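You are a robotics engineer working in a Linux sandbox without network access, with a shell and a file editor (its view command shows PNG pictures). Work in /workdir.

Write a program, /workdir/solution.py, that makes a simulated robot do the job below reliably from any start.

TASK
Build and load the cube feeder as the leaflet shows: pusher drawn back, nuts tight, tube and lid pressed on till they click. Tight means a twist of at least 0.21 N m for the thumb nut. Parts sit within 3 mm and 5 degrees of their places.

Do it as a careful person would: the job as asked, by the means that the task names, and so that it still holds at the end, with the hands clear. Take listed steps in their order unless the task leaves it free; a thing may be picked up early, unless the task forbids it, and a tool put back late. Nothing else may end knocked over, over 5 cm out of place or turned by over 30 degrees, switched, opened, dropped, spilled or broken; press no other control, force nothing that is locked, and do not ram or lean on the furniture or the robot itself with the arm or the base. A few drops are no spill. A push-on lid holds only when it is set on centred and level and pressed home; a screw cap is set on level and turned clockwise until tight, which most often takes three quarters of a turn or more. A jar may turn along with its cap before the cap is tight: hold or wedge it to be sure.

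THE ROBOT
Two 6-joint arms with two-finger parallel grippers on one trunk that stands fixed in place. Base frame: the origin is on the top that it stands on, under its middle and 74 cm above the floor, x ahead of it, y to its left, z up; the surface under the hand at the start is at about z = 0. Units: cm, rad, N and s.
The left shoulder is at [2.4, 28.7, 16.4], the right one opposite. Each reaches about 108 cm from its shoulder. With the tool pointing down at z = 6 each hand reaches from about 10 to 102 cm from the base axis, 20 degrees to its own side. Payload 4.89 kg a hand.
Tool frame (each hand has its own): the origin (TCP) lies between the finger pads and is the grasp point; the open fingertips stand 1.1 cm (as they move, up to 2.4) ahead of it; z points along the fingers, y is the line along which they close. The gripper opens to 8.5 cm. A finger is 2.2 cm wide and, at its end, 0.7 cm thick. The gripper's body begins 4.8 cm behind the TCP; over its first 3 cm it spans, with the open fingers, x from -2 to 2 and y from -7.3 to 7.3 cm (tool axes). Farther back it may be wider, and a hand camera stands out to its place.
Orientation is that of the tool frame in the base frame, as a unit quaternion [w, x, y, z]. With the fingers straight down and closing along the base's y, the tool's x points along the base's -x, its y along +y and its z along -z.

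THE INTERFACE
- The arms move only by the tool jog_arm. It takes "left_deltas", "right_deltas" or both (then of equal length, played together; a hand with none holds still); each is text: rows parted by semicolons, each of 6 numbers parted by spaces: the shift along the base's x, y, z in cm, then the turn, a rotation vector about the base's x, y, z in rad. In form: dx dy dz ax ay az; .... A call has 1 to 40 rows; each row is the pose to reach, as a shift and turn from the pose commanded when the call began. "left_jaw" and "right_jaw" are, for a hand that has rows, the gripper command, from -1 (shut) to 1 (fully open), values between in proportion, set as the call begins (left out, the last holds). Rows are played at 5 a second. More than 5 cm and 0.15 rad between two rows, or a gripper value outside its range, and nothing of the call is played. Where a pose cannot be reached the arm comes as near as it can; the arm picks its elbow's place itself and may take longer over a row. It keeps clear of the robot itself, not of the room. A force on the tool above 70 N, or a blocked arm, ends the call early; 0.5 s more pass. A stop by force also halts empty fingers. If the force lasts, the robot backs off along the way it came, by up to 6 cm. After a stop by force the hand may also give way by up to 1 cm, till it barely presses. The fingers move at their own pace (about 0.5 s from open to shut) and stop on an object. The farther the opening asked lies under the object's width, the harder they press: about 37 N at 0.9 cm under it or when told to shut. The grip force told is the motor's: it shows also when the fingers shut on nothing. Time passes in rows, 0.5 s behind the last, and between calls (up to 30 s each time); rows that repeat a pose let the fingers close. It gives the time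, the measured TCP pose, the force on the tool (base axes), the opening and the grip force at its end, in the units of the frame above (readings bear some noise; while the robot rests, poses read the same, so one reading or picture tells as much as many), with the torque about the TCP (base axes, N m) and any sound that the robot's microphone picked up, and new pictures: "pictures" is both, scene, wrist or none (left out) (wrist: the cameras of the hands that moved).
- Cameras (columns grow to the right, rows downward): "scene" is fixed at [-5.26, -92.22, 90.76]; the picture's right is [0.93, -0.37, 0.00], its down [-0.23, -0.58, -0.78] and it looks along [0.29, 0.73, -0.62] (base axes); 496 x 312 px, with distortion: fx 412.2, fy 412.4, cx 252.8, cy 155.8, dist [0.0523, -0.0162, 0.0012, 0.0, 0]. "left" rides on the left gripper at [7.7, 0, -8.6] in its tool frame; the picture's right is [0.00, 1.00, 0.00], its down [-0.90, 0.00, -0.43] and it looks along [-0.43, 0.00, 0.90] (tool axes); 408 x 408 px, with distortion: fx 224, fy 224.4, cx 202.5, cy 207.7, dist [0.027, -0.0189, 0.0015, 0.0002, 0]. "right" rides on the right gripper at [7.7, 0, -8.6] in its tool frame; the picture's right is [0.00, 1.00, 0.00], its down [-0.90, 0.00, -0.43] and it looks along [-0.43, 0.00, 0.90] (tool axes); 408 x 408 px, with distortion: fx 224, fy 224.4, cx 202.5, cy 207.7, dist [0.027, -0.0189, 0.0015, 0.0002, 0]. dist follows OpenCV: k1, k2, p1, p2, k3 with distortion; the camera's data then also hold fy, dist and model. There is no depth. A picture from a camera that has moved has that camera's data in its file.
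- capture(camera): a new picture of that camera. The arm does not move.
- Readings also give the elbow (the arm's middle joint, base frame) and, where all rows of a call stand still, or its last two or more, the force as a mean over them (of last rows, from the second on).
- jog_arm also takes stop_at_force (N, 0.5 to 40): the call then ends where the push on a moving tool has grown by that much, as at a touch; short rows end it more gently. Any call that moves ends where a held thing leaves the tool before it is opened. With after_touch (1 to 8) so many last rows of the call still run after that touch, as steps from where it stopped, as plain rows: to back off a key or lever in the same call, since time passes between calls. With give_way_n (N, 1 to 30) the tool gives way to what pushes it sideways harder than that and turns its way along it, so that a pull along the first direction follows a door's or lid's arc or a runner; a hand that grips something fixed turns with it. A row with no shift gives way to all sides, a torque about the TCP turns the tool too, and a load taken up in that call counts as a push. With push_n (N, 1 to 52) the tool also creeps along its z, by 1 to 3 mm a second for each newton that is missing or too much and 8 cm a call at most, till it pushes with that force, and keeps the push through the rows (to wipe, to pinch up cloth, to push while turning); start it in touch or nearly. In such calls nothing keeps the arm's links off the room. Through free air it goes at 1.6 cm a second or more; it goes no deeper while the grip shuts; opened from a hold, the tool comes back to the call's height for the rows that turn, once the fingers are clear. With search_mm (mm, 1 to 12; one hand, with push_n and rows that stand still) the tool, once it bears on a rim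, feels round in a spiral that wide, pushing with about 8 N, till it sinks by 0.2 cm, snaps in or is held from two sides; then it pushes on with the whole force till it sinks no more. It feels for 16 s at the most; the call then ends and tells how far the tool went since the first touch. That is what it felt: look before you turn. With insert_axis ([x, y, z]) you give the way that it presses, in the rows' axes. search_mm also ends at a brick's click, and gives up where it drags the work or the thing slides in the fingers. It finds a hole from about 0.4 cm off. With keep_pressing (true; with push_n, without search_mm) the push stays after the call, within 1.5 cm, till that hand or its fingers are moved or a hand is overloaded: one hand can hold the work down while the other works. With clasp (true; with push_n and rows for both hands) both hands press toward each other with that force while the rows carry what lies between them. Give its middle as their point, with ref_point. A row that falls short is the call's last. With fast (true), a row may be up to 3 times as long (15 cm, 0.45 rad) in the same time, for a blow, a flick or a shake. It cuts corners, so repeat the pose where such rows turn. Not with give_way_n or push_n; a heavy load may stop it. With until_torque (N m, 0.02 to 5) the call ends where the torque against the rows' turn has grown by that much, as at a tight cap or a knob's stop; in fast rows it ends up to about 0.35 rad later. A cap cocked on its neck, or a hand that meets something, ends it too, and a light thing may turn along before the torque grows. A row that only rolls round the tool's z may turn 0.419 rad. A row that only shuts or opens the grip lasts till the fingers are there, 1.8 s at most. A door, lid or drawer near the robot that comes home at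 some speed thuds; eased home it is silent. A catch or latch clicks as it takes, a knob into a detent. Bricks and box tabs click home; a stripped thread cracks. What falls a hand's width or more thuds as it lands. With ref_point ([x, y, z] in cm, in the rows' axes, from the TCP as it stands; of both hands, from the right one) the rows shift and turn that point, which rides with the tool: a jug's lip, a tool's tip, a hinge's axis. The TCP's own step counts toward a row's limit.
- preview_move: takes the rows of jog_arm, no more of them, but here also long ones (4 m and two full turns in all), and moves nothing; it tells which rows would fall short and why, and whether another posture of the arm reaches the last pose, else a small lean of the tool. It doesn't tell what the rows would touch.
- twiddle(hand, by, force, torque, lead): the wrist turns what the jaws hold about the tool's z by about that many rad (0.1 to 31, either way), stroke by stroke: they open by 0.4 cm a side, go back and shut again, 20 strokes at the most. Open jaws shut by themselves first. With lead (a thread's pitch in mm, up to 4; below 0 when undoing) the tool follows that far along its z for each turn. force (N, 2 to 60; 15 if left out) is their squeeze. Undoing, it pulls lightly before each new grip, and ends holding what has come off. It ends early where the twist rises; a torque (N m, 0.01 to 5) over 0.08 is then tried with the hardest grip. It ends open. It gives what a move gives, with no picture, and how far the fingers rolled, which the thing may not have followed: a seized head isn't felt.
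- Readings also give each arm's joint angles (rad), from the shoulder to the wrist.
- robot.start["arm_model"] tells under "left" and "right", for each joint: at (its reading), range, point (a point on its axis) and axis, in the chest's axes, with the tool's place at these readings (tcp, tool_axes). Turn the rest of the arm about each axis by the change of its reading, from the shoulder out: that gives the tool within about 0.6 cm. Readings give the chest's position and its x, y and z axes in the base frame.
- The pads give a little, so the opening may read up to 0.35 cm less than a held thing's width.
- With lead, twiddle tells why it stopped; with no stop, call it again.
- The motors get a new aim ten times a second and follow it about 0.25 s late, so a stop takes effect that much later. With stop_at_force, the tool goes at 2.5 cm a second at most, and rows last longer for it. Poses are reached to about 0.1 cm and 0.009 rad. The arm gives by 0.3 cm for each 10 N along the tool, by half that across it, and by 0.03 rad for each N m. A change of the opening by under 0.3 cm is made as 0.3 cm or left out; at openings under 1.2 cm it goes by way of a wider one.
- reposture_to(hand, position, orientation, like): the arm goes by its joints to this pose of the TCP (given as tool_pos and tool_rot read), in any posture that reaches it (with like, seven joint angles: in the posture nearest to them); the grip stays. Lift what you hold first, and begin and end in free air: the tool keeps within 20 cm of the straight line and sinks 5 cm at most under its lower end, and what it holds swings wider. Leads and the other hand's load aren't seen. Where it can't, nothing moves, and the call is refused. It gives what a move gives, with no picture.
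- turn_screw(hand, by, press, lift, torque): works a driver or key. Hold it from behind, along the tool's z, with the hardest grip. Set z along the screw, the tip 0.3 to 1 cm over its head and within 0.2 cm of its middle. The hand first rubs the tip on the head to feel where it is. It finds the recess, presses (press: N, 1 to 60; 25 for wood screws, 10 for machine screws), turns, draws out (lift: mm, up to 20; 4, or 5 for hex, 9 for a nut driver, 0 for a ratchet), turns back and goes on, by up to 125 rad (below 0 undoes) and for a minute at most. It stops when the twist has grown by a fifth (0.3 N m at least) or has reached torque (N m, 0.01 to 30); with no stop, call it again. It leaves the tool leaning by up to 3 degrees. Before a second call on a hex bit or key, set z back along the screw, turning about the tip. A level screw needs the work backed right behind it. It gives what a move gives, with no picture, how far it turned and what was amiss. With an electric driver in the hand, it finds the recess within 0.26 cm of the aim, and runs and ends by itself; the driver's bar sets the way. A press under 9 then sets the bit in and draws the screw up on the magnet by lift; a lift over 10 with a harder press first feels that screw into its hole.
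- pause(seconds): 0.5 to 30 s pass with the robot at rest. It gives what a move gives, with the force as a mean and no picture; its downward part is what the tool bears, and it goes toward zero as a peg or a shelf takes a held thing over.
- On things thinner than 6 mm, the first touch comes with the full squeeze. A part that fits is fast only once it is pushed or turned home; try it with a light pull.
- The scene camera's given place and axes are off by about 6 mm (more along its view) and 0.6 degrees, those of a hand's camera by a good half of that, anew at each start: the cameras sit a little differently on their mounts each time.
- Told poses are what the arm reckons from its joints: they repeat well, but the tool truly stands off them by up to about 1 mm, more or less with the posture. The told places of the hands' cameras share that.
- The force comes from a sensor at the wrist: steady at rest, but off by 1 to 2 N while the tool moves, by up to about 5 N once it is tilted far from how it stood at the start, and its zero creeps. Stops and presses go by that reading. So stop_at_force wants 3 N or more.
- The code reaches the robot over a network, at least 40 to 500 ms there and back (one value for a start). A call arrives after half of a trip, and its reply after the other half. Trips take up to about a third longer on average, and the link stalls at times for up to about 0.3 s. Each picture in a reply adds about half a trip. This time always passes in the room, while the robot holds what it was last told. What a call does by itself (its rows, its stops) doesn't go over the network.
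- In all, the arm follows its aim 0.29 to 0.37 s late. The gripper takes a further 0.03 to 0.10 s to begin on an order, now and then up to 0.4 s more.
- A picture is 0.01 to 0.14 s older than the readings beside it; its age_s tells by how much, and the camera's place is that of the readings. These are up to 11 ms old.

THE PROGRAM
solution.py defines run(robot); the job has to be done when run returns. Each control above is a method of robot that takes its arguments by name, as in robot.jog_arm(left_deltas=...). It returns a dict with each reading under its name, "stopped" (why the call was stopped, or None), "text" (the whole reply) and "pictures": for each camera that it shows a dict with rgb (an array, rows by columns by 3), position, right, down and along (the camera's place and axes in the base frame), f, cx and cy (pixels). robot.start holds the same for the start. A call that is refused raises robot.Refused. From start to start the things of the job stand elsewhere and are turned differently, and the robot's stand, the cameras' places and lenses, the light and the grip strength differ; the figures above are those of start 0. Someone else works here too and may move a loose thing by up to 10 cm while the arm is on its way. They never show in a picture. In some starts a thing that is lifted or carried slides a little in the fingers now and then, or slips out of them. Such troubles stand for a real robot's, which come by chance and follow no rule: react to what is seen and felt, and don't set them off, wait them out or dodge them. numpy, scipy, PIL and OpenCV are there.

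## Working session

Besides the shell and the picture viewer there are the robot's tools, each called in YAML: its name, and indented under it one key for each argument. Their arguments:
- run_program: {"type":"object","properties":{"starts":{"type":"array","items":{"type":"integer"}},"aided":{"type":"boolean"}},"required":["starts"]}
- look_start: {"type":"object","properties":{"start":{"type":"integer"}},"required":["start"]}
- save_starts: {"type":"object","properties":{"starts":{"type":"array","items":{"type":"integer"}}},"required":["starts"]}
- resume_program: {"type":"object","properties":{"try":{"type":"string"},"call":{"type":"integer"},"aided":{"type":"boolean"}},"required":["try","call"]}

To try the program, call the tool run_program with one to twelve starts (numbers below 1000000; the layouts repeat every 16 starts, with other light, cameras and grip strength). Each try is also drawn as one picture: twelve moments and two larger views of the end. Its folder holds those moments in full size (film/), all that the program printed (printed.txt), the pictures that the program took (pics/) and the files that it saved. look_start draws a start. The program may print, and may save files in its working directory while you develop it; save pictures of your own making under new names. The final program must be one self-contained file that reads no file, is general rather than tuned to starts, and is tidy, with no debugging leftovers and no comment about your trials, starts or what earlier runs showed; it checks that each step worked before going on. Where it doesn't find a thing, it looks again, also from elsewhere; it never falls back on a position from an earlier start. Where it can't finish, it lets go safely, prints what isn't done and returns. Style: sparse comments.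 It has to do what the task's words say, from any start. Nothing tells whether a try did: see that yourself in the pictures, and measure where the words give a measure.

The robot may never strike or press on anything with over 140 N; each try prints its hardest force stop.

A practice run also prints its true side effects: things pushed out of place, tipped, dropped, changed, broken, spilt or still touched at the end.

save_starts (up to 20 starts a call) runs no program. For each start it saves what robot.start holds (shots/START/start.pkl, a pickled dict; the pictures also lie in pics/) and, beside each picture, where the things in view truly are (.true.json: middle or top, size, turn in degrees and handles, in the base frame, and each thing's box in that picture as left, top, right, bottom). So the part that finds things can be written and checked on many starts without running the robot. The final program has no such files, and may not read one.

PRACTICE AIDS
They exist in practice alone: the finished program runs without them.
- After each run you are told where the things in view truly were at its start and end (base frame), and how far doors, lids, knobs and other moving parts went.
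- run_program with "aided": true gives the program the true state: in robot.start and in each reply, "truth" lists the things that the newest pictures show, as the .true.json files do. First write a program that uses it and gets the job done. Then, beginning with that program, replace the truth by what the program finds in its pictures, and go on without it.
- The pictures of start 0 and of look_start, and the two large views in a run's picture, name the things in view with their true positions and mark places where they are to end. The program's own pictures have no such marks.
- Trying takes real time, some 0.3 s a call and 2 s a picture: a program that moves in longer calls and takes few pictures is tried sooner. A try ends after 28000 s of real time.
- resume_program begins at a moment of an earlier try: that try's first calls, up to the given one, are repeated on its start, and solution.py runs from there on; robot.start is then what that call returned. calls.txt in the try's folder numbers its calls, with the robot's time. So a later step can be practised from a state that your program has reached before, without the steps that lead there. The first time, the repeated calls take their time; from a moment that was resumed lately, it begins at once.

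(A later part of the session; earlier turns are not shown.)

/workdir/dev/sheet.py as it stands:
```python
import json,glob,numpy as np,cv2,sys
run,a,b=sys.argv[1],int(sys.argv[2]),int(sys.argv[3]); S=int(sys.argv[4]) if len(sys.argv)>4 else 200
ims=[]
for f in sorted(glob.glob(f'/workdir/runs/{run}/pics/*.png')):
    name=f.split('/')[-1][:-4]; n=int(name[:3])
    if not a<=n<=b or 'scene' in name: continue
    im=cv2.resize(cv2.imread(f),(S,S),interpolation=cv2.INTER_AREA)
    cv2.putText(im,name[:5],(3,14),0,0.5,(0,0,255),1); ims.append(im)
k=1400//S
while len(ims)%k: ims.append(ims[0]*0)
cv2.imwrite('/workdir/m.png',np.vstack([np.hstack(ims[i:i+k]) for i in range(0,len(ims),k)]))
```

run_program:
  starts: [146,147,148,149,150,151,152,153,154,155,156,157]

```text
start 146: the program ran to its end; ended at 725 s after 369 calls; force stops 0; side effects: none; picture: runs/052_start146/film.png
truly, at the start (base frame, cm): feeder base middle [28.7, -5.6, 3.8], turned 26.0 degrees; pusher middle [44.4, 22.0, 3.7], turned -37.0 degrees; bridge plate middle [26.4, 18.2, 2.1], turned 23.0 degrees; test cube middle [47.9, -30.5, 2.5], turned -106.0 degrees; test cube middle [38.4, -20.6, 2.5], turned -61.0 degrees; test cube middle [40.7, -28.7, 2.5], turned 106.0 degrees; thumb nut middle [40.7, 15.1, 2.0], turned -73.0 degrees; thumb nut middle [34.8, 12.5, 2.0], turned -64.0 degrees; cube tube middle [46.8, -8.3, 4.5], turned -3.0 degrees; tube lid middle [23.5, -19.5, 2.2], turned 138.0 degrees; blue plug middle [54.2, 32.7, 0.7], turned -15.0 degrees; feeder leaflet middle [63.0, -5.0, 13.3], turned -90.0 degrees; blue plug middle [50.8, 32.7, 0.7], turned -176.0 degrees; green plug middle [47.2, 32.7, 0.7], turned -5.0 degrees; green plug middle [43.8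, 32.7, 0.7], turned -64.0 degrees; blue lead middle [52.5, 44.5, 0.2]
truly, at the end (base frame, cm): feeder base middle [28.7, -5.6, 3.8], turned 27.0 degrees; pusher middle [25.2, -7.3, 4.7], turned 27.0 degrees; bridge plate middle [29.8, -5.1, 5.8], turned 27.0 degrees; test cube middle [29.7, -5.0, 3.5], turned -63.0 degrees; test cube middle [29.9, -5.0, 5.9], turned -63.0 degrees; test cube middle [29.9, -5.1, 8.4], turned 115.0 degrees; thumb nut middle [31.6, -8.6, 6.4], turned -137.0 degrees; thumb nut middle [28.0, -1.4, 6.4], turned -140.0 degrees; cube tube middle [29.8, -5.1, 9.0], turned 27.0 degrees; tube lid middle [29.8, -5.1, 12.8], turned -153.0 degrees; white lead middle [38.5, 44.4, 0.2]; green lead middle [45.5, 44.4, 0.2]; red lead middle [31.5, 44.5, 0.2]; white plug middle [40.2, 32.7, 0.7], turned -5.0 degrees; white plug middle [36.8, 32.7, 0.7], turned -64.0 degrees; green plug middle [43.8, 32.7, 0.7], turned -64.0 degrees
Setback: the red cube lies askew before the pusher.
The feeder is built and loaded.

start 147: the program ran to its end; ended at 2515 s after 933 calls; force stops 0; side effects: none; picture: runs/052_start147/film.png
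truly, at the start (base frame, cm): feeder base middle [42.0, 2.5, 3.8], turned 178.0 degrees; pusher middle [28.4, 2.4, 3.7], turned 87.0 degrees; bridge plate middle [24.0, 22.7, 1.7], turned -40.0 degrees; test cube middle [40.3, -35.8, 1.3], turned 17.0 degrees; test cube middle [51.9, -22.1, 1.3], turned 83.0 degrees; test cube middle [30.4, -32.9, 2.5], turned -43.0 degrees; thumb nut middle [38.5, 14.7, 2.0], turned -72.0 degrees; thumb nut middle [43.9, 24.2, 1.0], turned -16.0 degrees; cube tube middle [34.4, -23.4, 4.5], turned 126.0 degrees; tube lid middle [23.1, -29.1, 2.3], turned -110.0 degrees; feeder leaflet middle [63.0, -5.0, 13.3], turned -90.0 degrees; blue plug middle [54.2, 32.7, 0.7], turned -15.0 degrees; blue plug middle [50.8, 32.7, 0.7], turned -176.0 degrees; green plug middle [47.2, 32.7, 0.7], turned -5.0 degrees; green plug middle [43.8, 32.7, 0.7], turned -64.0 degrees; white plug middle [40.2, 32.7, 0.7], turned -5.0 degrees
truly, at the end (base frame, cm): feeder base middle [41.9, 2.5, 3.8], turned 178.0 degrees; pusher middle [45.8, 2.3, 4.7], turned 178.0 degrees; bridge plate middle [40.7, 2.6, 5.8], turned -2.0 degrees; test cube middle [40.8, 2.6, 6.0], turned 88.0 degrees; test cube middle [30.4, -32.9, 2.5], turned -43.0 degrees; thumb nut middle [40.9, 6.5, 6.4], turned -136.0 degrees; thumb nut middle [40.6, -1.5, 6.4], turned -45.0 degrees; cube tube middle [40.7, 2.6, 9.0], turned 88.0 degrees; tube lid middle [23.0, -29.1, 2.2], turned -109.0 degrees; white lead middle [38.5, 44.4, 0.2]; green lead middle [45.5, 44.4, 0.2]; red lead middle [31.5, 44.5, 0.2]; white plug middle [40.2, 32.7, 0.7], turned -5.0 degrees; white plug middle [36.8, 32.7, 0.7], turned -64.0 degrees; green plug middle [43.8, 32.7, 0.7], turned -64.0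 degrees; green t-shirt middle [34.0, -59.3, 2.5], its own corners (two of the hem, then the upper outer ends) [[37.8, -60.8, 0.2], [33.7, -55.9, 3.9], [31.8, -48.6, 1.8], [39.2, -69.8, 0.1]], the middle of its top edge [22.1, -54.0, 0.5], 23% lying open
Setback: the left arm was stopped: stopped in row 7 (left hand): the held thing left the tool; the commanded pose is now the measured one.
Setback: the left arm was stopped: stopped in row 5 (left hand): the held thing left the tool; the commanded pose is now the measured one.
Setback: the red cube had shifted toward the outlet.
Setback: the red cube lies askew before the pusher.
Setback: the pusher lies where it cannot be taken.
Setback: the pusher lies where it cannot be taken.
Setback: the pusher lies where it cannot be taken.
Setback: the pusher lies where it cannot be taken.
Setback: the pusher lies where it cannot be taken.
Setback: the pusher lies where it cannot be taken.
Setback: the pusher is not where it was.
Setback: the pusher lies where it cannot be taken.
Setback: the pusher lies where it cannot be taken.
Setback: the pusher is nowhere to be seen.
Setback: the pusher lies where it cannot be taken.
Setback: the pusher is not where it was.
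Setback: the pusher is nowhere to be seen.
Setback: the pusher lies where it cannot be taken.
Setback: the pusher is nowhere to be seen.
The red cube could not be set quite right and may lie over 3 mm or 5 degrees off its place.
Not done: pusher, yellow cube, green cube, lid. Stopped because the pusher is nowhere to be seen.

start 148: the program ran to its end; ended at 924 s after 426 calls; force stops 0; side effects: none; picture: runs/052_start148/film.png
truly, at the start (base frame, cm): feeder base middle [37.0, -5.0, 3.8], turned -90.0 degrees; pusher middle [45.5, 13.5, 3.7], turned -26.0 degrees; bridge plate middle [23.6, 18.6, 2.0], turned -80.0 degrees; test cube middle [21.3, -30.6, 1.3], turned 90.0 degrees; test cube middle [45.4, -24.8, 2.5], turned -40.0 degrees; test cube middle [26.3, -9.1, 2.5], turned 137.0 degrees; thumb nut middle [24.7, 5.9, 2.0], turned 166.0 degrees; thumb nut middle [33.7, 23.8, 1.3], turned 4.0 degrees; cube tube middle [49.1, -6.9, 4.5], turned -69.0 degrees; tube lid middle [50.8, -32.6, 2.1], turned -151.0 degrees; feeder leaflet middle [63.3, -6.3, 13.3], turned -91.0 degrees; blue plug middle [54.2, 32.7, 0.7], turned -15.0 degrees; blue plug middle [50.8, 32.7, 0.7], turned -176.0 degrees; green plug middle [47.2, 32.7, 0.7], turned -5.0 degrees; green plug middle [43.7, 32.7, 0.7], turned -64.0 degrees; white plug middle [40.2, 32.7, 0.7], turned -5.0 degrees
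truly, at the end (base frame, cm): feeder base middle [37.0, -4.8, 3.8], turned -90.0 degrees; pusher middle [37.0, -1.0, 4.7], turned -90.0 degrees; bridge plate middle [37.0, -6.0, 5.8], turned -90.0 degrees; test cube middle [37.0, -5.9, 3.5], turned 90.0 degrees; test cube middle [36.9, -5.9, 6.0], turned 0.0 degrees; test cube middle [37.0, -5.9, 8.4], turned 89.0 degrees; thumb nut middle [40.9, -6.1, 6.4], turned 102.0 degrees; thumb nut middle [32.9, -6.0, 6.4], turned -47.0 degrees; cube tube middle [37.0, -6.0, 9.0], turned -90.0 degrees; tube lid middle [37.0, -6.0, 12.8], turned 180.0 degrees; white lead middle [38.5, 44.5, 0.2]; green lead middle [45.5, 44.5, 0.2]; red lead middle [31.5, 44.5, 0.2]; white plug middle [40.2, 32.7, 0.7], turned -5.0 degrees; white plug middle [36.7, 32.7, 0.7], turned -64.0 degrees; green plug middle [43.7, 32.7, 0.7], turned -64.0 degrees
Setback: the left arm was stopped: stopped in row 10 (left hand): the held thing left the tool; the commanded pose is now the measured one.
Setback: the left arm was stopped: stopped in row 1 (left hand): the held thing left the tool; the commanded pose is now the measured one.
Setback: the red cube had shifted toward the outlet.
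The feeder is built and loaded.

start 149: the program ran to its end; ended at 771 s after 381 calls; force stops 0; side effects: none; picture: runs/052_start149/film.png
truly, at the start (base frame, cm): feeder base middle [37.0, -15.0, 3.8], turned -90.0 degrees; pusher middle [39.6, 7.2, 3.7], turned -127.0 degrees; bridge plate middle [30.2, 16.1, 0.9], turned 96.0 degrees; test cube middle [31.9, -42.8, 2.5], turned -92.0 degrees; test cube middle [48.2, -11.5, 2.5], turned -63.0 degrees; test cube middle [44.0, -42.1, 2.5], turned 25.0 degrees; thumb nut middle [25.9, -4.8, 2.0], turned 16.0 degrees; thumb nut middle [22.2, 7.2, 1.5], turned 94.0 degrees; cube tube middle [46.8, -2.8, 4.5], turned -85.0 degrees; tube lid middle [50.1, -42.0, 2.2], turned 100.0 degrees; blue plug middle [54.2, 22.7, 0.7], turned -15.0 degrees; blue plug middle [50.8, 22.7, 0.7], turned -176.0 degrees; green plug middle [47.2, 22.7, 0.7], turned -5.0 degrees; green plug middle [43.7, 22.7, 0.7], turned -64.0 degrees; white plug middle [40.2, 22.7, 0.7], turned -5.0 degrees; white plug middle [36.7, 22.7, 0.7], turned -64.0 degrees
truly, at the end (base frame, cm): feeder base middle [37.0, -14.9, 3.8], turned -90.0 degrees; pusher middle [37.0, -11.0, 4.7], turned -90.0 degrees; bridge plate middle [37.0, -16.2, 5.8], turned 90.0 degrees; test cube middle [37.0, -16.0, 3.5], turned -90.0 degrees; test cube middle [36.9, -16.1, 6.0], turned -2.0 degrees; test cube middle [37.1, -16.0, 8.4], turned 0.0 degrees; thumb nut middle [41.0, -16.1, 6.4], turned -54.0 degrees; thumb nut middle [33.0, -16.1, 6.4], turned 98.0 degrees; cube tube middle [37.0, -16.2, 9.0], turned -90.0 degrees; tube lid middle [37.0, -16.2, 12.8], turned 90.0 degrees; white lead middle [38.5, 34.5, 0.2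]; green lead middle [45.5, 34.5, 0.2]; red lead middle [31.5, 34.5, 0.2]; blue lead middle [52.5, 34.5, 0.2]; yellow lead middle [24.5, 34.4, 0.2]; white plug middle [40.2, 22.7, 0.7], turned -5.0 degrees
Setback: the first nut has moved.
The feeder is built and loaded.

start 150: the program ran to its end; ended at 851 s after 382 calls; force stops 0; side effects: none; picture: runs/052_start150/film.png
truly, at the start (base frame, cm): feeder base middle [32.9, 1.0, 3.8], turned 5.0 degrees; pusher middle [33.7, 28.5, 3.3], turned 94.0 degrees; bridge plate middle [23.9, 23.3, 2.1], turned 99.0 degrees; test cube middle [28.9, -28.3, 2.5], turned -95.0 degrees; test cube middle [44.7, -20.8, 2.5], turned -63.0 degrees; test cube middle [27.8, -22.2, 2.5], turned -162.0 degrees; thumb nut middle [34.6, 11.1, 2.0], turned -107.0 degrees; thumb nut middle [18.3, 4.0, 1.4], turned -103.0 degrees; cube tube middle [29.5, -10.4, 4.5], turned -91.0 degrees; tube lid middle [21.2, -12.2, 2.5], turned -19.0 degrees; feeder leaflet middle [58.0, 0.0, 13.3], turned -90.0 degrees; blue plug middle [49.2, 37.7, 0.7], turned -15.0 degrees; blue plug middle [45.8, 37.7, 0.7], turned -176.0 degrees; green plug middle [42.2, 37.7, 0.7], turned -5.0 degrees; green plug middle [38.8, 37.7, 0.7], turned -64.0 degrees; white plug middle [35.2, 37.7, 0.7], turned -5.0 degrees
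truly, at the end (base frame, cm): feeder base middle [33.0, 1.1, 3.8], turned 5.0 degrees; pusher middle [29.1, 0.7, 4.7], turned 5.0 degrees; bridge plate middle [34.1, 1.2, 5.8], turned 5.0 degrees; test cube middle [34.1, 1.0, 3.5], turned -85.0 degrees; test cube middle [34.2, 1.3, 6.0], turned -86.0 degrees; test cube middle [34.2, 1.3, 8.4], turned -175.0 degrees; thumb nut middle [33.8, 5.2, 6.4], turned 105.0 degrees; thumb nut middle [34.5, -2.8, 6.4], turned -96.0 degrees; cube tube middle [34.1, 1.2, 9.0], turned -85.0 degrees; tube lid middle [34.1, 1.2, 12.8], turned 6.0 degrees; green plug middle [38.8, 37.7, 0.7], turned -64.0 degrees; green plug middle [42.2, 37.7, 0.7], turned -5.0 degrees; green lead middle [40.5, 49.4, 0.2]; white plug middle [35.2, 37.7, 0.7], turned -5.0 degrees; blue plug middle [45.8, 37.7, 0.7], turned -176.0 degrees; white lead middle [33.5, 49.4, 0.2]
Setback: the bridge is not where it was.
Setback: the red cube lies askew before the pusher.
The feeder is built and loaded.

start 151: the program ran to its end; ended at 789 s after 391 calls; force stops 0; side effects: none; picture: runs/052_start151/film.png
truly, at the start (base frame, cm): feeder base middle [42.4, -5.4, 3.8], turned -5.0 degrees; pusher middle [42.4, 21.8, 3.7], turned 83.0 degrees; bridge plate middle [23.5, 1.5, 2.0], turned 175.0 degrees; test cube middle [22.1, -30.2, 1.3], turned -3.0 degrees; test cube middle [34.8, -22.6, 2.5], turned 73.0 degrees; test cube middle [28.3, -11.6, 2.5], turned -170.0 degrees; thumb nut middle [27.7, 25.5, 0.8], turned 50.0 degrees; thumb nut middle [36.2, 26.4, 0.8], turned -37.0 degrees; cube tube middle [47.2, -17.4, 4.5], turned -42.0 degrees; tube lid middle [43.7, -31.8, 2.5], turned -146.0 degrees; feeder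 leaflet middle [62.7, -5.4, 13.3], turned -90.0 degrees; blue plug middle [54.2, 32.7, 0.7], turned -15.0 degrees; blue plug middle [50.8, 32.7, 0.7], turned -176.0 degrees; green plug middle [47.2, 32.7, 0.7], turned -5.0 degrees; green plug middle [43.8, 32.7, 0.7], turned -64.0 degrees; white plug middle [40.2, 32.7, 0.7], turned -5.0 degrees
truly, at the end (base frame, cm): feeder base middle [42.4, -5.4, 3.8], turned -5.0 degrees; pusher middle [38.5, -5.1, 4.7], turned -5.0 degrees; bridge plate middle [43.6, -5.5, 5.8], turned 175.0 degrees; test cube middle [43.8, -5.7, 3.5], turned -5.0 degrees; test cube middle [43.6, -5.4, 6.0], turned 86.0 degrees; test cube middle [43.6, -5.5, 8.4], turned 88.0 degrees; thumb nut middle [43.3, -9.5, 6.4], turned 96.0 degrees; thumb nut middle [44.0, -1.5, 6.4], turned -21.0 degrees; cube tube middle [43.6, -5.5, 9.0], turned -5.0 degrees; tube lid middle [43.6, -5.5, 12.8], turned 176.0 degrees; white lead middle [38.5, 44.4, 0.2]; green lead middle [45.5, 44.4, 0.2]; red lead middle [31.5, 44.5, 0.2]; white plug middle [40.2, 32.7, 0.7], turned -5.0 degrees; white plug middle [36.8, 32.7, 0.7], turned -64.0 degrees; green plug middle [43.8, 32.7, 0.7], turned -64.0 degrees
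Setback: the tube is not where it was.
Setback: the red cube had shifted toward the outlet.
The feeder is built and loaded.

start 152: the program ran to its end; ended at 819 s after 387 calls; force stops 0; side effects: none; picture: runs/052_start152/film.png
truly, at the start (base frame, cm): feeder base middle [33.5, 0.4, 3.8], turned -19.0 degrees; pusher middle [32.9, 32.8, 1.4], turned 161.0 degrees; bridge plate middle [45.8, 26.3, 2.1], turned 68.0 degrees; test cube middle [36.5, -26.7, 2.5], turned -135.0 degrees; test cube middle [34.0, -14.5, 2.5], turned -98.0 degrees; test cube middle [49.6, -26.7, 2.5], turned 72.0 degrees; thumb nut middle [23.1, 21.7, 1.3], turned -74.0 degrees; thumb nut middle [45.2, 16.5, 2.0], turned 75.0 degrees; cube tube middle [49.2, -8.2, 4.5], turned -175.0 degrees; tube lid middle [23.2, -21.8, 2.3], turned -59.0 degrees; blue plug middle [54.2, 37.7, 0.7], turned -15.0 degrees; blue plug middle [50.8, 37.7, 0.7], turned -176.0 degrees; feeder leaflet middle [63.3, 1.2, 13.3], turned -91.0 degrees; blue lead middle [52.5, 49.5, 0.2]; green plug middle [47.2, 37.7, 0.7], turned -5.0 degrees; green plug middle [43.8, 37.7, 0.7], turned -64.0 degrees
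truly, at the end (base frame, cm): feeder base middle [33.4, 0.4, 3.8], turned -18.0 degrees; pusher middle [29.7, 1.6, 4.7], turned -19.0 degrees; bridge plate middle [34.5, 0.1, 5.8], turned 162.0 degrees; test cube middle [34.4, -0.1, 3.5], turned 161.0 degrees; test cube middle [34.4, 0.0, 6.0], turned -108.0 degrees; test cube middle [34.6, 0.1, 8.4], turned 71.0 degrees; thumb nut middle [33.3, -3.7, 6.4], turned -126.0 degrees; thumb nut middle [35.8, 3.8, 6.4], turned 27.0 degrees; cube tube middle [34.5, 0.1, 9.0], turned 162.0 degrees; tube lid middle [34.5, 0.1, 12.8], turned -109.0 degrees; green t-shirt middle [34.0, -54.3, 2.5], its own corners (two of the hem, then the upper outer ends) [[37.8, -55.8, 0.2], [33.7, -50.9, 3.9], [31.8, -43.6, 1.8], [39.2, -64.8, 0.1]], the middle of its top edge [22.1, -49.0, 0.5], 23% lying open; white plug middle [40.2, 37.7, 0.7], turned -4.0 degrees; white plug middle [36.8, 37.7, 0.7], turned -167.0 degrees; green plug middle [43.8, 37.7, 0.7], turned -64.0 degrees; white lead middle [38.5, 49.5, 0.2]; red plug middle [33.2, 37.7, 0.7], turned -4.0 degrees
Setback: the left arm was stopped: stopped in row 13 (left hand): the held thing left the tool; the commanded pose is now the measured one.
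Setback: the red cube lies askew before the pusher.
The feeder is built and loaded.

start 153: the program ran to its end; ended at 744 s after 390 calls; force stops 0; side effects: none; picture: runs/052_start153/film.png
truly, at the start (base frame, cm): feeder base middle [37.0, -5.0, 3.8], turned -90.0 degrees; pusher middle [37.7, 25.9, 3.2], turned 83.0 degrees; bridge plate middle [35.5, 11.0, 2.1], turned 148.0 degrees; test cube middle [48.4, -27.2, 2.5], turned 175.0 degrees; test cube middle [36.4, -22.4, 2.5], turned 88.0 degrees; test cube middle [28.8, -27.8, 2.5], turned -169.0 degrees; thumb nut middle [27.8, -4.1, 2.0], turned -48.0 degrees; thumb nut middle [45.1, 14.4, 2.0], turned -131.0 degrees; cube tube middle [47.9, -18.7, 4.5], turned -8.0 degrees; tube lid middle [22.6, -12.5, 2.1], turned -180.0 degrees; feeder leaflet middle [62.5, -5.6, 13.3], turned -92.0 degrees; feeder kit board middle [37.0, -5.0, 0.6], turned -90.0 degrees; blue plug middle [54.2, 32.7, 0.7], turned -15.0 degrees; blue plug middle [50.8, 32.7, 0.7], turned -176.0 degrees; green plug middle [47.2, 32.7, 0.7], turned -5.0 degrees; green plug middle [43.7, 32.7, 0.7], turned -64.0 degrees
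truly, at the end (base frame, cm): feeder base middle [37.0, -4.8, 3.8], turned -90.0 degrees; pusher middle [37.0, -0.9, 4.7], turned -90.0 degrees; bridge plate middle [36.9, -5.9, 5.8], turned 90.0 degrees; test cube middle [37.1, -6.0, 3.5], turned 180.0 degrees; test cube middle [37.0, -6.0, 5.9], turned 91.0 degrees; thumb nut middle [41.0, -6.0, 6.4], turned -105.0 degrees; thumb nut middle [33.0, -6.0, 6.4], turned 165.0 degrees; cube tube middle [36.9, -5.9, 9.0], turned -1.0 degrees; tube lid middle [36.9, -5.9, 12.8], turned 179.0 degrees; white lead middle [38.5, 44.5, 0.2]; green lead middle [45.5, 44.5, 0.2]; red lead middle [31.5, 44.5, 0.2]; white plug middle [40.2, 32.7, 0.7], turned -5.0 degrees; white plug middle [36.7, 32.7, 0.7], turned -64.0 degrees; green plug middle [43.7, 32.7, 0.7], turned -64.0 degrees; green t-shirt middle [34.0, -59.3, 2.5], its own corners (two of the hem, then the upper outer ends) [[37.8, -60.8, 0.2], [33.8, -55.9, 3.9], [31.8, -48.6, 1.8], [39.2, -69.8, 0.1]], the middle of its top edge [22.1, -54.0, 0.5], 23% lying open
Setback: the red cube lies askew before the pusher.
The feeder is built and loaded.

start 154: the program ran to its end; ended at 1050 s after 424 calls; force stops 0; side effects: none; picture: runs/052_start154/film.png
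truly, at the start (base frame, cm): feeder base middle [37.0, -5.0, 3.8], turned -90.0 degrees; pusher middle [41.1, 8.3, 3.7], turned -8.0 degrees; bridge plate middle [27.9, 17.1, 2.1], turned -109.0 degrees; test cube middle [23.6, -35.1, 1.3], turned -125.0 degrees; test cube middle [38.0, -22.4, 2.5], turned -81.0 degrees; test cube middle [27.3, -17.9, 2.5], turned -5.0 degrees; thumb nut middle [26.0, 7.9, 2.0], turned -17.0 degrees; thumb nut middle [41.6, 24.0, 1.2], turned 27.0 degrees; cube tube middle [49.6, -10.1, 4.5], turned 173.0 degrees; tube lid middle [28.8, -28.4, 2.5], turned -93.0 degrees; feeder leaflet middle [63.0, -5.0, 13.3], turned -90.0 degrees; blue plug middle [54.2, 32.7, 0.7], turned -15.0 degrees; blue plug middle [50.8, 32.7, 0.7], turned -176.0 degrees; green plug middle [47.2, 32.7, 0.7], turned -5.0 degrees; green plug middle [43.8, 32.7, 0.7], turned -64.0 degrees; white plug middle [40.2, 32.7, 0.7], turned -5.0 degrees
truly, at the end (base frame, cm): feeder base middle [37.0, -5.0, 3.8], turned -90.0 degrees; bridge plate middle [37.0, -6.1, 5.8], turned 90.0 degrees; test cube middle [37.0, -6.2, 3.5], turned -140.0 degrees; test cube middle [36.9, -6.2, 6.0], turned -91.0 degrees; test cube middle [37.0, -6.2, 8.4], turned -1.0 degrees; thumb nut middle [41.0, -6.2, 6.4], turned -77.0 degrees; thumb nut middle [33.0, -6.2, 6.4], turned -20.0 degrees; cube tube middle [37.0, -6.1, 9.0], turned 180.0 degrees; tube lid middle [37.0, -6.1, 12.8], turned -90.0 degrees; green t-shirt middle [34.0, -59.3, 2.5], its own corners (two of the hem, then the upper outer ends) [[37.8, -60.8, 0.2], [33.7, -55.9, 3.9], [31.8, -48.6, 1.8], [39.2, -69.8, 0.1]], the middle of its top edge [22.1, -54.0, 0.5], 23% lying open; blue lead middle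 [52.5, 44.5, 0.2]
Setback: the left arm was stopped: stopped in row 4 (left hand): the held thing left the tool; the commanded pose is now the measured one.
Setback: the bridge did not go in.
Setback: the left arm was stopped: stopped in row 17 (left hand): the held thing left the tool; the commanded pose is now the measured one.
Setback: the red cube lies askew before the pusher.
The feeder is built and loaded.

start 155: the program ran to its end; ended at 708 s after 343 calls; force stops 0; side effects: none; picture: runs/052_start155/film.png
truly, at the start (base frame, cm): feeder base middle [24.2, -2.1, 3.7], turned -170.0 degrees; pusher middle [35.0, 10.0, 3.7], turned 139.0 degrees; bridge plate middle [33.3, 22.9, 2.1], turned 159.0 degrees; test cube middle [40.4, -36.2, 1.3], turned -26.0 degrees; test cube middle [37.7, -16.5, 2.5], turned -175.0 degrees; test cube middle [24.1, -29.8, 2.5], turned 170.0 degrees; thumb nut middle [41.6, 24.0, 1.0], turned 71.0 degrees; thumb nut middle [39.1, 1.8, 2.0], turned -179.0 degrees; cube tube middle [44.7, -4.9, 4.5], turned 82.0 degrees; tube lid middle [38.2, -27.8, 2.5], turned -95.0 degrees; feeder leaflet middle [58.2, -5.1, 13.3], turned -90.0 degrees; blue plug middle [49.2, 32.7, 0.7], turned -15.0 degrees; blue plug middle [45.8, 32.7, 0.7], turned -176.0 degrees; green plug middle [42.2, 32.7, 0.7], turned -5.0 degrees; green plug middle [38.8, 32.7, 0.7], turned -64.0 degrees; feeder kit board middle [32.0, -5.0, 0.6], turned -90.0 degrees
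truly, at the end (base frame, cm): feeder base middle [24.2, -2.1, 3.7], turned -170.0 degrees; pusher middle [28.0, -1.4, 4.7], turned -171.0 degrees; bridge plate middle [23.0, -2.3, 5.7], turned -171.0 degrees; test cube middle [23.0, -2.3, 8.3], turned -176.0 degrees; thumb nut middle [22.3, 1.7, 6.3], turned 25.0 degrees; thumb nut middle [23.7, -6.2, 6.3], turned 145.0 degrees; cube tube middle [23.0, -2.3, 8.9], turned 99.0 degrees; tube lid middle [22.9, -2.3, 12.7], turned -81.0 degrees; green lead middle [40.5, 44.4, 0.2]; white lead middle [33.5, 44.4, 0.2]; blue lead middle [47.5, 44.5, 0.2]; green plug middle [38.8, 32.7, 0.7], turned -64.0 degrees; green plug middle [42.2, 32.7, 0.7], turned -5.0 degrees; white plug middle [35.2, 32.7, 0.7], turned -5.0 degrees; blue plug middle [45.8, 32.7, 0.7], turned -176.0 degrees; white plug middle [31.8, 32.7, 0.7], turned -64.0 degrees
The feeder is built and loaded.

start 156: the program ran to its end; ended at 655 s after 347 calls; force stops 0; side effects: none; picture: runs/052_start156/film.png
truly, at the start (base frame, cm): feeder base middle [40.2, -2.0, 3.8], turned 146.0 degrees; pusher middle [45.3, 22.2, 3.7], turned 123.0 degrees; bridge plate middle [27.1, 27.7, 2.1], turned -118.0 degrees; test cube middle [20.1, -12.8, 1.3], turned -139.0 degrees; test cube middle [41.7, -20.0, 2.5], turned 111.0 degrees; test cube middle [24.7, -3.9, 2.5], turned -77.0 degrees; thumb nut middle [26.9, 7.8, 2.0], turned 13.0 degrees; thumb nut middle [44.9, 13.7, 2.0], turned -167.0 degrees; cube tube middle [47.3, -15.5, 4.5], turned 160.0 degrees; tube lid middle [35.6, -26.0, 2.5], turned 18.0 degrees; blue plug middle [54.2, 37.7, 0.7], turned -15.0 degrees; blue plug middle [50.7, 37.7, 0.7], turned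 -176.0 degrees; feeder leaflet middle [62.4, 0.7, 13.3], turned -89.0 degrees; green plug middle [47.2, 37.7, 0.7], turned -5.0 degrees; green plug middle [43.7, 37.7, 0.7], turned -64.0 degrees; white plug middle [40.2, 37.7, 0.7], turned -5.0 degrees
truly, at the end (base frame, cm): feeder base middle [40.2, -2.0, 3.8], turned 146.0 degrees; pusher middle [43.4, -4.2, 4.7], turned 146.0 degrees; bridge plate middle [39.2, -1.3, 5.8], turned -34.0 degrees; test cube middle [39.2, -1.2, 5.9], turned 57.0 degrees; test cube middle [39.3, -1.3, 8.4], turned -124.0 degrees; thumb nut middle [37.0, -4.6, 6.4], turned -20.0 degrees; thumb nut middle [41.5, 2.0, 6.4], turned 162.0 degrees; cube tube middle [39.2, -1.3, 9.0], turned 146.0 degrees; tube lid middle [39.2, -1.3, 12.8], turned -34.0 degrees; green t-shirt middle [34.0, -54.3, 2.5], its own corners (two of the hem, then the upper outer ends) [[37.8, -55.8, 0.2], [33.8, -50.9, 3.9], [31.8, -43.6, 1.8], [39.2, -64.8, 0.1]], the middle of its top edge [22.1, -49.0, 0.5], 23% lying open; white plug middle [40.2, 37.7, 0.7], turned -5.0 degrees; white plug middle [36.7, 37.7, 0.7], turned -64.0 degrees; green plug middle [43.7, 37.7, 0.7], turned -64.0 degrees; white lead middle [38.5, 49.5, 0.2]; red plug middle [33.2, 37.7, 0.7], turned -4.0 degrees; green lead middle [45.5, 49.5, 0.2]
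Setback: the red cube lies askew before the pusher.
The feeder is built and loaded.

start 157: the program ran to its end; ended at 754 s after 364 calls; force stops 0; side effects: none; picture: runs/052_start157/film.png
truly, at the start (base frame, cm): feeder base middle [36.0, -15.8, 3.8], turned -90.0 degrees; pusher middle [43.3, -1.6, 3.7], turned 68.0 degrees; bridge plate middle [27.2, 14.4, 1.7], turned 113.0 degrees; test cube middle [36.7, -43.3, 2.5], turned 38.0 degrees; test cube middle [35.6, -31.0, 2.5], turned -122.0 degrees; test cube middle [27.5, -42.0, 2.5], turned 7.0 degrees; thumb nut middle [45.1, -14.8, 2.0], turned 137.0 degrees; thumb nut middle [36.6, 2.8, 2.0], turned 157.0 degrees; cube tube middle [48.4, -25.7, 4.5], turned -151.0 degrees; tube lid middle [46.3, -38.5, 2.5], turned 34.0 degrees; feeder leaflet middle [62.5, -13.4, 13.3], turned -90.0 degrees; feeder kit board middle [36.0, -15.8, 0.6], turned -90.0 degrees; green t-shirt middle [34.0, -69.3, 2.5], its own corners (two of the hem, then the upper outer ends) [[37.8, -70.8, 0.2], [33.8, -65.9, 3.9], [31.8, -58.6, 1.8], [39.2, -79.8, 0.1]], the middle of its top edge [22.1, -64.0, 0.5], 23% lying open; green plug middle [47.2, 22.7, 0.7], turned -5.0 degrees; blue plug middle [50.8, 22.7, 0.7], turned -176.0 degrees; green plug middle [43.7, 22.7, 0.7], turned -64.0 degrees
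truly, at the end (base frame, cm): feeder base middle [36.1, -15.7, 3.8], turned -89.0 degrees; pusher middle [36.0, -11.8, 4.7], turned -89.0 degrees; bridge plate middle [36.0, -16.9, 5.8], turned 91.0 degrees; test cube middle [36.0, -16.9, 3.5], turned -3.0 degrees; test cube middle [36.0, -16.9, 6.0], turned -92.0 degrees; test cube middle [36.1, -16.8, 8.4], turned 1.0 degrees; thumb nut middle [32.1, -17.0, 6.4], turned 167.0 degrees; thumb nut middle [40.1, -16.9, 6.4], turned 104.0 degrees; cube tube middle [36.0, -16.9, 9.0], turned -179.0 degrees; tube lid middle [36.0, -16.9, 12.8], turned 1.0 degrees; white lead middle [38.5, 34.5, 0.2]; green lead middle [45.5, 34.5, 0.2]; red lead middle [31.5, 34.5, 0.2]; blue lead middle [52.5, 34.5, 0.2]; yellow lead middle [24.5, 34.4, 0.2]; white plug middle [40.2, 22.7, 0.7], turned -5.0 degrees
Setback: the left arm was stopped: stopped in row 5 (left hand): the held thing left the tool; the commanded pose is now the measured one.
The feeder is built and loaded.
```

```bash
cd /workdir/dev; python3 sheet.py 052_start147 330 520
```

```text
(no output)
```

View /workdir/m.png

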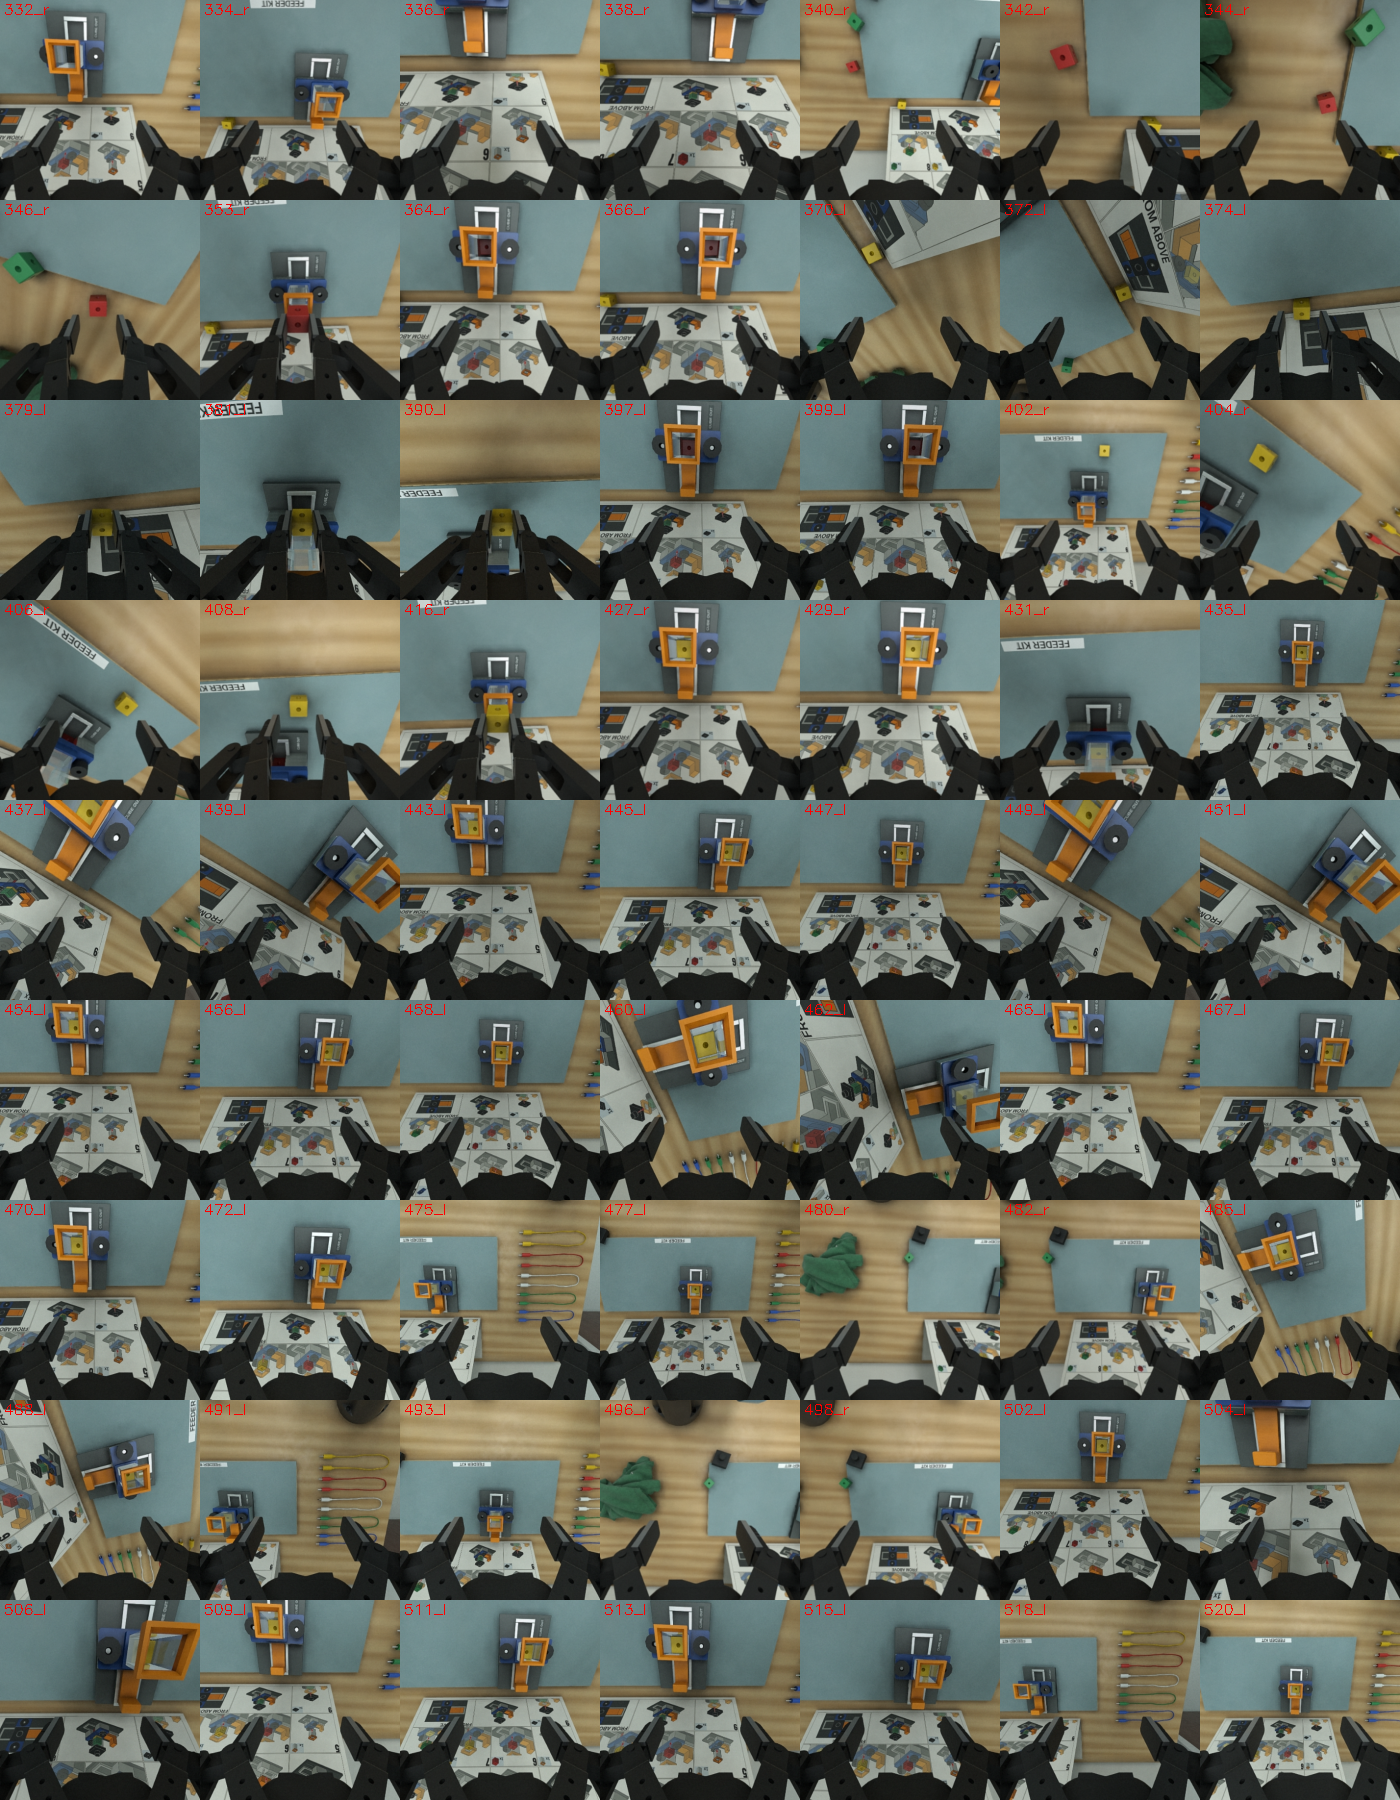

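```bash
cd /workdir/dev; sed -n '/^class Grasp/,/^class Bench/p' p3_motion.py p1_geometry.py | head -120; sed -n '/def grasp_room/,/def release/p' p4_task.py
```

```text
class Grasp:
    """The pads close along axis on a point of the part; their tips pass it by depth along approach."""

    def __init__(self, point, axis, width, approach, depth, play=0.8):
        self.width, self.depth = width, depth
        self.opening = min(width + 2 * play, FULL_OPEN)
        self.play = play
        self.tool = pose(np.asarray(point, float) + (depth - reach_of(width)) * approach)
        self.tool[:3, :3] = np.c_[np.cross(axis, approach), axis, approach]


def round_axes(n):
    return [R[:3, 0] for R in spins(n)]


def fitting_grasps(part):
    """Grasps from straight above, with which the part can be put in its place."""
    point, axes, width, depth = {
        PUSHER: ((-2.4, 0, 2.6), [Y_AXIS, -Y_AXIS], 2.8, 1.0),
        BRIDGE: ((0, 0, 1.4), round_axes(4), 4.2, 0.42),
        NUT: ((0, 0, 1.1), round_axes(12), 2.9, 0.4),
        TUBE: ((0, 0, 6.1), round_axes(4), 4.0, 0.9),
        CUBE: ((0, 0, 2.0), round_axes(4), 2.5, 0.5),
        LID: ((0, 0, 0.7), round_axes(4), 4.7, 0.45)}[part.shape]
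    return [Grasp(point, axis, width, -UP, depth, play) for play in (0.9, 0.45) for axis in axes]


def pinches(shape):
    """Every pair of faces that the pads can hold: their middle, their normal and their distance."""
    return {
        PUSHER: [((-1.5, 0, 1.3), Y_AXIS, 2.8), ((-2.72, 0, 3.4), Y_AXIS, 2.8), ((-2.72, 0, 3.8), X_AXIS, 1.55),
                 ((0, 0, 1.3), X_AXIS, 7.0), ((-0.6, 0, 1.2), UP, 2.4), ((1.5, 0, 1.2), UP, 2.4),
                 ((1.5, 0, 1.2), Y_AXIS, 2.8)],
        BRIDGE: [((0, 0, 1.4), X_AXIS, 4.2), ((0, 0, 1.4), Y_AXIS, 4.2)]
        + [((0, y, 0.4), X_AXIS, 4.8) for y in (0, -3.8, 3.8)] + [((0, y, 0.4), UP, 0.8) for y in (-4, 4)],
        NUT: [((0, 0, z), axis, 2.9) for axis in round_axes(12)[:6] for z in (0.72, 1.1)] + [((0, 0, 0.75), UP, 1.5)],
        TUBE: [((0, 0, z), axis, w) for axis in (X_AXIS, Y_AXIS) for z, w in ((6.1, 4.0), (3.3, 3.3), (1.2, 3.3))],
        CUBE: [((0, 0, 1.25), axis, 2.5) for axis in (X_AXIS, Y_AXIS, UP)],
        LID: [((0, 0, 0.6), axis, 4.7) for axis in (X_AXIS, Y_AXIS)]
        + [((0, 0, 1.85), axis, 1.95) for axis in round_axes(8)[:4]]}[shape]


@functools.cache
def handling_grasps(shape):
    """Grasps from all round each pinch, for setting a part down elsewhere or another way up."""
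    grasps, depths = [], (0.6, 0.3, 0.05, -0.45) if shape is CUBE else (1.0, 0.6, 0.3, 0.05)
    for point, axis, width in pinches(shape):
        first = X_AXIS if abs(axis[2]) > 0.5 else -UP
        shut = hand_points(width + 0.25)
        for lean, depth in itertools.product(np.radians(np.arange(0, 360, 15)), depths):
            approach = pose(turn=axis * lean)[:3, :3] @ first
            if shape.distance(apply(Grasp(point, axis, width, approach, depth).tool, shut)).min() > 0.02:
                grasps += [Grasp(point, s * axis, width, approach, depth, play) for s in (1, -1) for play in (0.8, 0.4)]
    return grasps


def lean_of(tool):
    return PI - tilt_of(tool)


@functools.cache
def lay_downs(part, stage):
    """Cost, grasp and rest for each way to lay the part down: upright (stage 0), on a side (1) or upside down (2)."""
    faces = (FACES[:1] + SLANTS.get(part.shape, []), FACES[2:], FACES[1:2])[stage]
    rests = {tuple((F @ S)[2, :3].round(2)): rest_at(part.shape, F @ S, (0, 0), 0)
             for F in faces for S in part.symmetries}
    pairs = []
    for R, grasp in itertools.product(rests.values(), handling_grasps(part.shape)):
        tool, points = R @ grasp.tool, hand_points(grasp.opening)
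        if lean_of(tool) < MOST_LEAN and (apply(tool, points)[:, 2] - body_margin(points)).min() > 0.13:
            hold = min(grasp.depth, 0.8) + 0.4 * grasp.play - 0.04 * grasp.width
            pairs.append((lean_of(tool) ** 2 + 0.5 * apply(R, part.shape.middle)[2] - hold, grasp, R))
    return pairs
"""Builds and loads the cube feeder.

Every part is found in the hand cameras by fitting its 3-D model to the picture.
Poses are 4 x 4 matrices in the base frame; lengths are in cm, angles in rad.
"""
import collections
import contextlib
import functools
import itertools

import cv2
import numpy as np
from scipy.spatial import cKDTree
from scipy.spatial.transform import Rotation

PI = np.pi
UP = np.array([0.0, 0.0, 1.0])
BOARD_TOP = 1.2
BOARD_SIZE = (26.0, 56.0)


# ---------------------------------------------------------------- geometry

def pose(p=(0, 0, 0), turn=(0, 0, 0)):
    T = np.eye(4)
    T[:3, :3] = Rotation.from_rotvec(turn).as_matrix()
    T[:3, 3] = p
    return T


def rot_x(a):
    return pose(turn=(a, 0, 0))


def rot_y(a):
    return pose(turn=(0, a, 0))


def rot_z(a):
    return pose(turn=(0, 0, a))


def spins(n):
    return [rot_z(2 * PI * k / n) for k in range(n)]


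def inv(T):
    def grasp_room(self, part, grasp, T):
        """How freely the open hand comes down to this grasp on the part lying at T; below 0 if it does not."""
        points, tool = hand_points(grasp.opening), T @ grasp.tool
        drop = reach_of(grasp.width) - reach_of(grasp.opening)
        least = 1.0
        for z in (drop, -1.5, -3.5):
            ground, things = self.bench.room(tool @ pose((0, 0, z)), points, part)
            least = min(least, 3 * (ground - 0.12), things - 0.2)
            if least < 0:
                break
        return least

    @staticmethod
    def reachable(arm, tool):
        return all(arm.solve(tool @ pose((0, 0, z))) is not None for z in (0, -4))

    def pick(self, arm, part, grasp, views):
        """Checks from just above that the part is still there, and grips it."""
        self.travel(arm, part.pose @ grasp.tool @ pose((0, 0, -3.5)), grasp.opening)
        view = arm.look()
        T = align(part.shape, part.pose, [view], (4, 3, 2), (1, 1, 0.01, 0.01, 0.01, 0.3), held=True)
        there, moved = support(part.shape, T, [view], held=True), norm(apply(T, part.shape.middle) - part.middle)
        note("above", part.name, round(there, 2), (T[:3, 3] - part.pose[:3, 3]).round(2), "lean", round(np.degrees(lean_of(arm.tool))), "depth", grasp.depth, "w", grasp.width)
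        if there < 0.4 or moved > 0.35:
            raise Trouble(f"the {part.name} has moved")
        blockers = self.blockers_for(part)
        T = align(part.shape, part.pose, views + [view], (2, 1.5, 1.2), blockers=blockers)
        part.pose = self.steadied(part, T, views + [view], blockers)
        goal = part.pose @ grasp.tool
        if arm.feel(goal, 6, 0.5) and norm(arm.tool[:3, 3] - goal[:3, 3]) > 0.3:
            raise Trouble(f"the fingers met something beside the {part.name}")
        arm.settle(goal, tolerance=0.07)
        arm.set_width(grasp.width + 0.25)
        arm.set_width(0)
        note("gripped", part.name, arm.width, arm.reading("finger_force"), arm.force)
        if not grasp.width - 0.45 < arm.width < grasp.width + 0.3:
            arm.set_width(max(grasp.opening, arm.width + 0.8))
            raise Trouble(f"the fingers did not close on the {part.name}")
        arm.part, arm.grasp, arm.grip = part, grasp, self.centred(inv(arm.tool) @ part.pose, grasp)
        part.pose = None

    @staticmethod
    def centred(grip, grasp):
        """The pads square and centre the part; only its place between them is kept."""
        error = grip @ grasp.tool
        return pose((error[0, 3], 0, error[2, 3]), (0, turn_between(np.eye(4), error)[1], 0)) @ inv(grasp.tool)

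    @staticmethod
    def lift(arm):
        arm.move(shifted(arm.tool, 2.5 * UP), stride=1.0)

    @staticmethod
    def check_grip(arm, view):
        """Measures how the part sits between the fingers; it must still be straight and well held."""
        score, grip = measure_grip(view, arm.part, arm.grip)
        if score > 0.42:
            arm.grip = grip
        swing = tilt_of(arm.grip @ arm.grasp.tool) / (0.16 if arm.part.shape is PUSHER else 0.07)
        off_centre = arm.part.shape in (TUBE, LID, NUT) and abs(apply(arm.grip, arm.part.shape.middle)[0]) > 0.4
        if score <= 0.42 or arm.overlap < 0.3 or swing > 1 or off_centre:
            raise Trouble(f"the {arm.part.name} has slid in the fingers")

    def release(self, arm):
```

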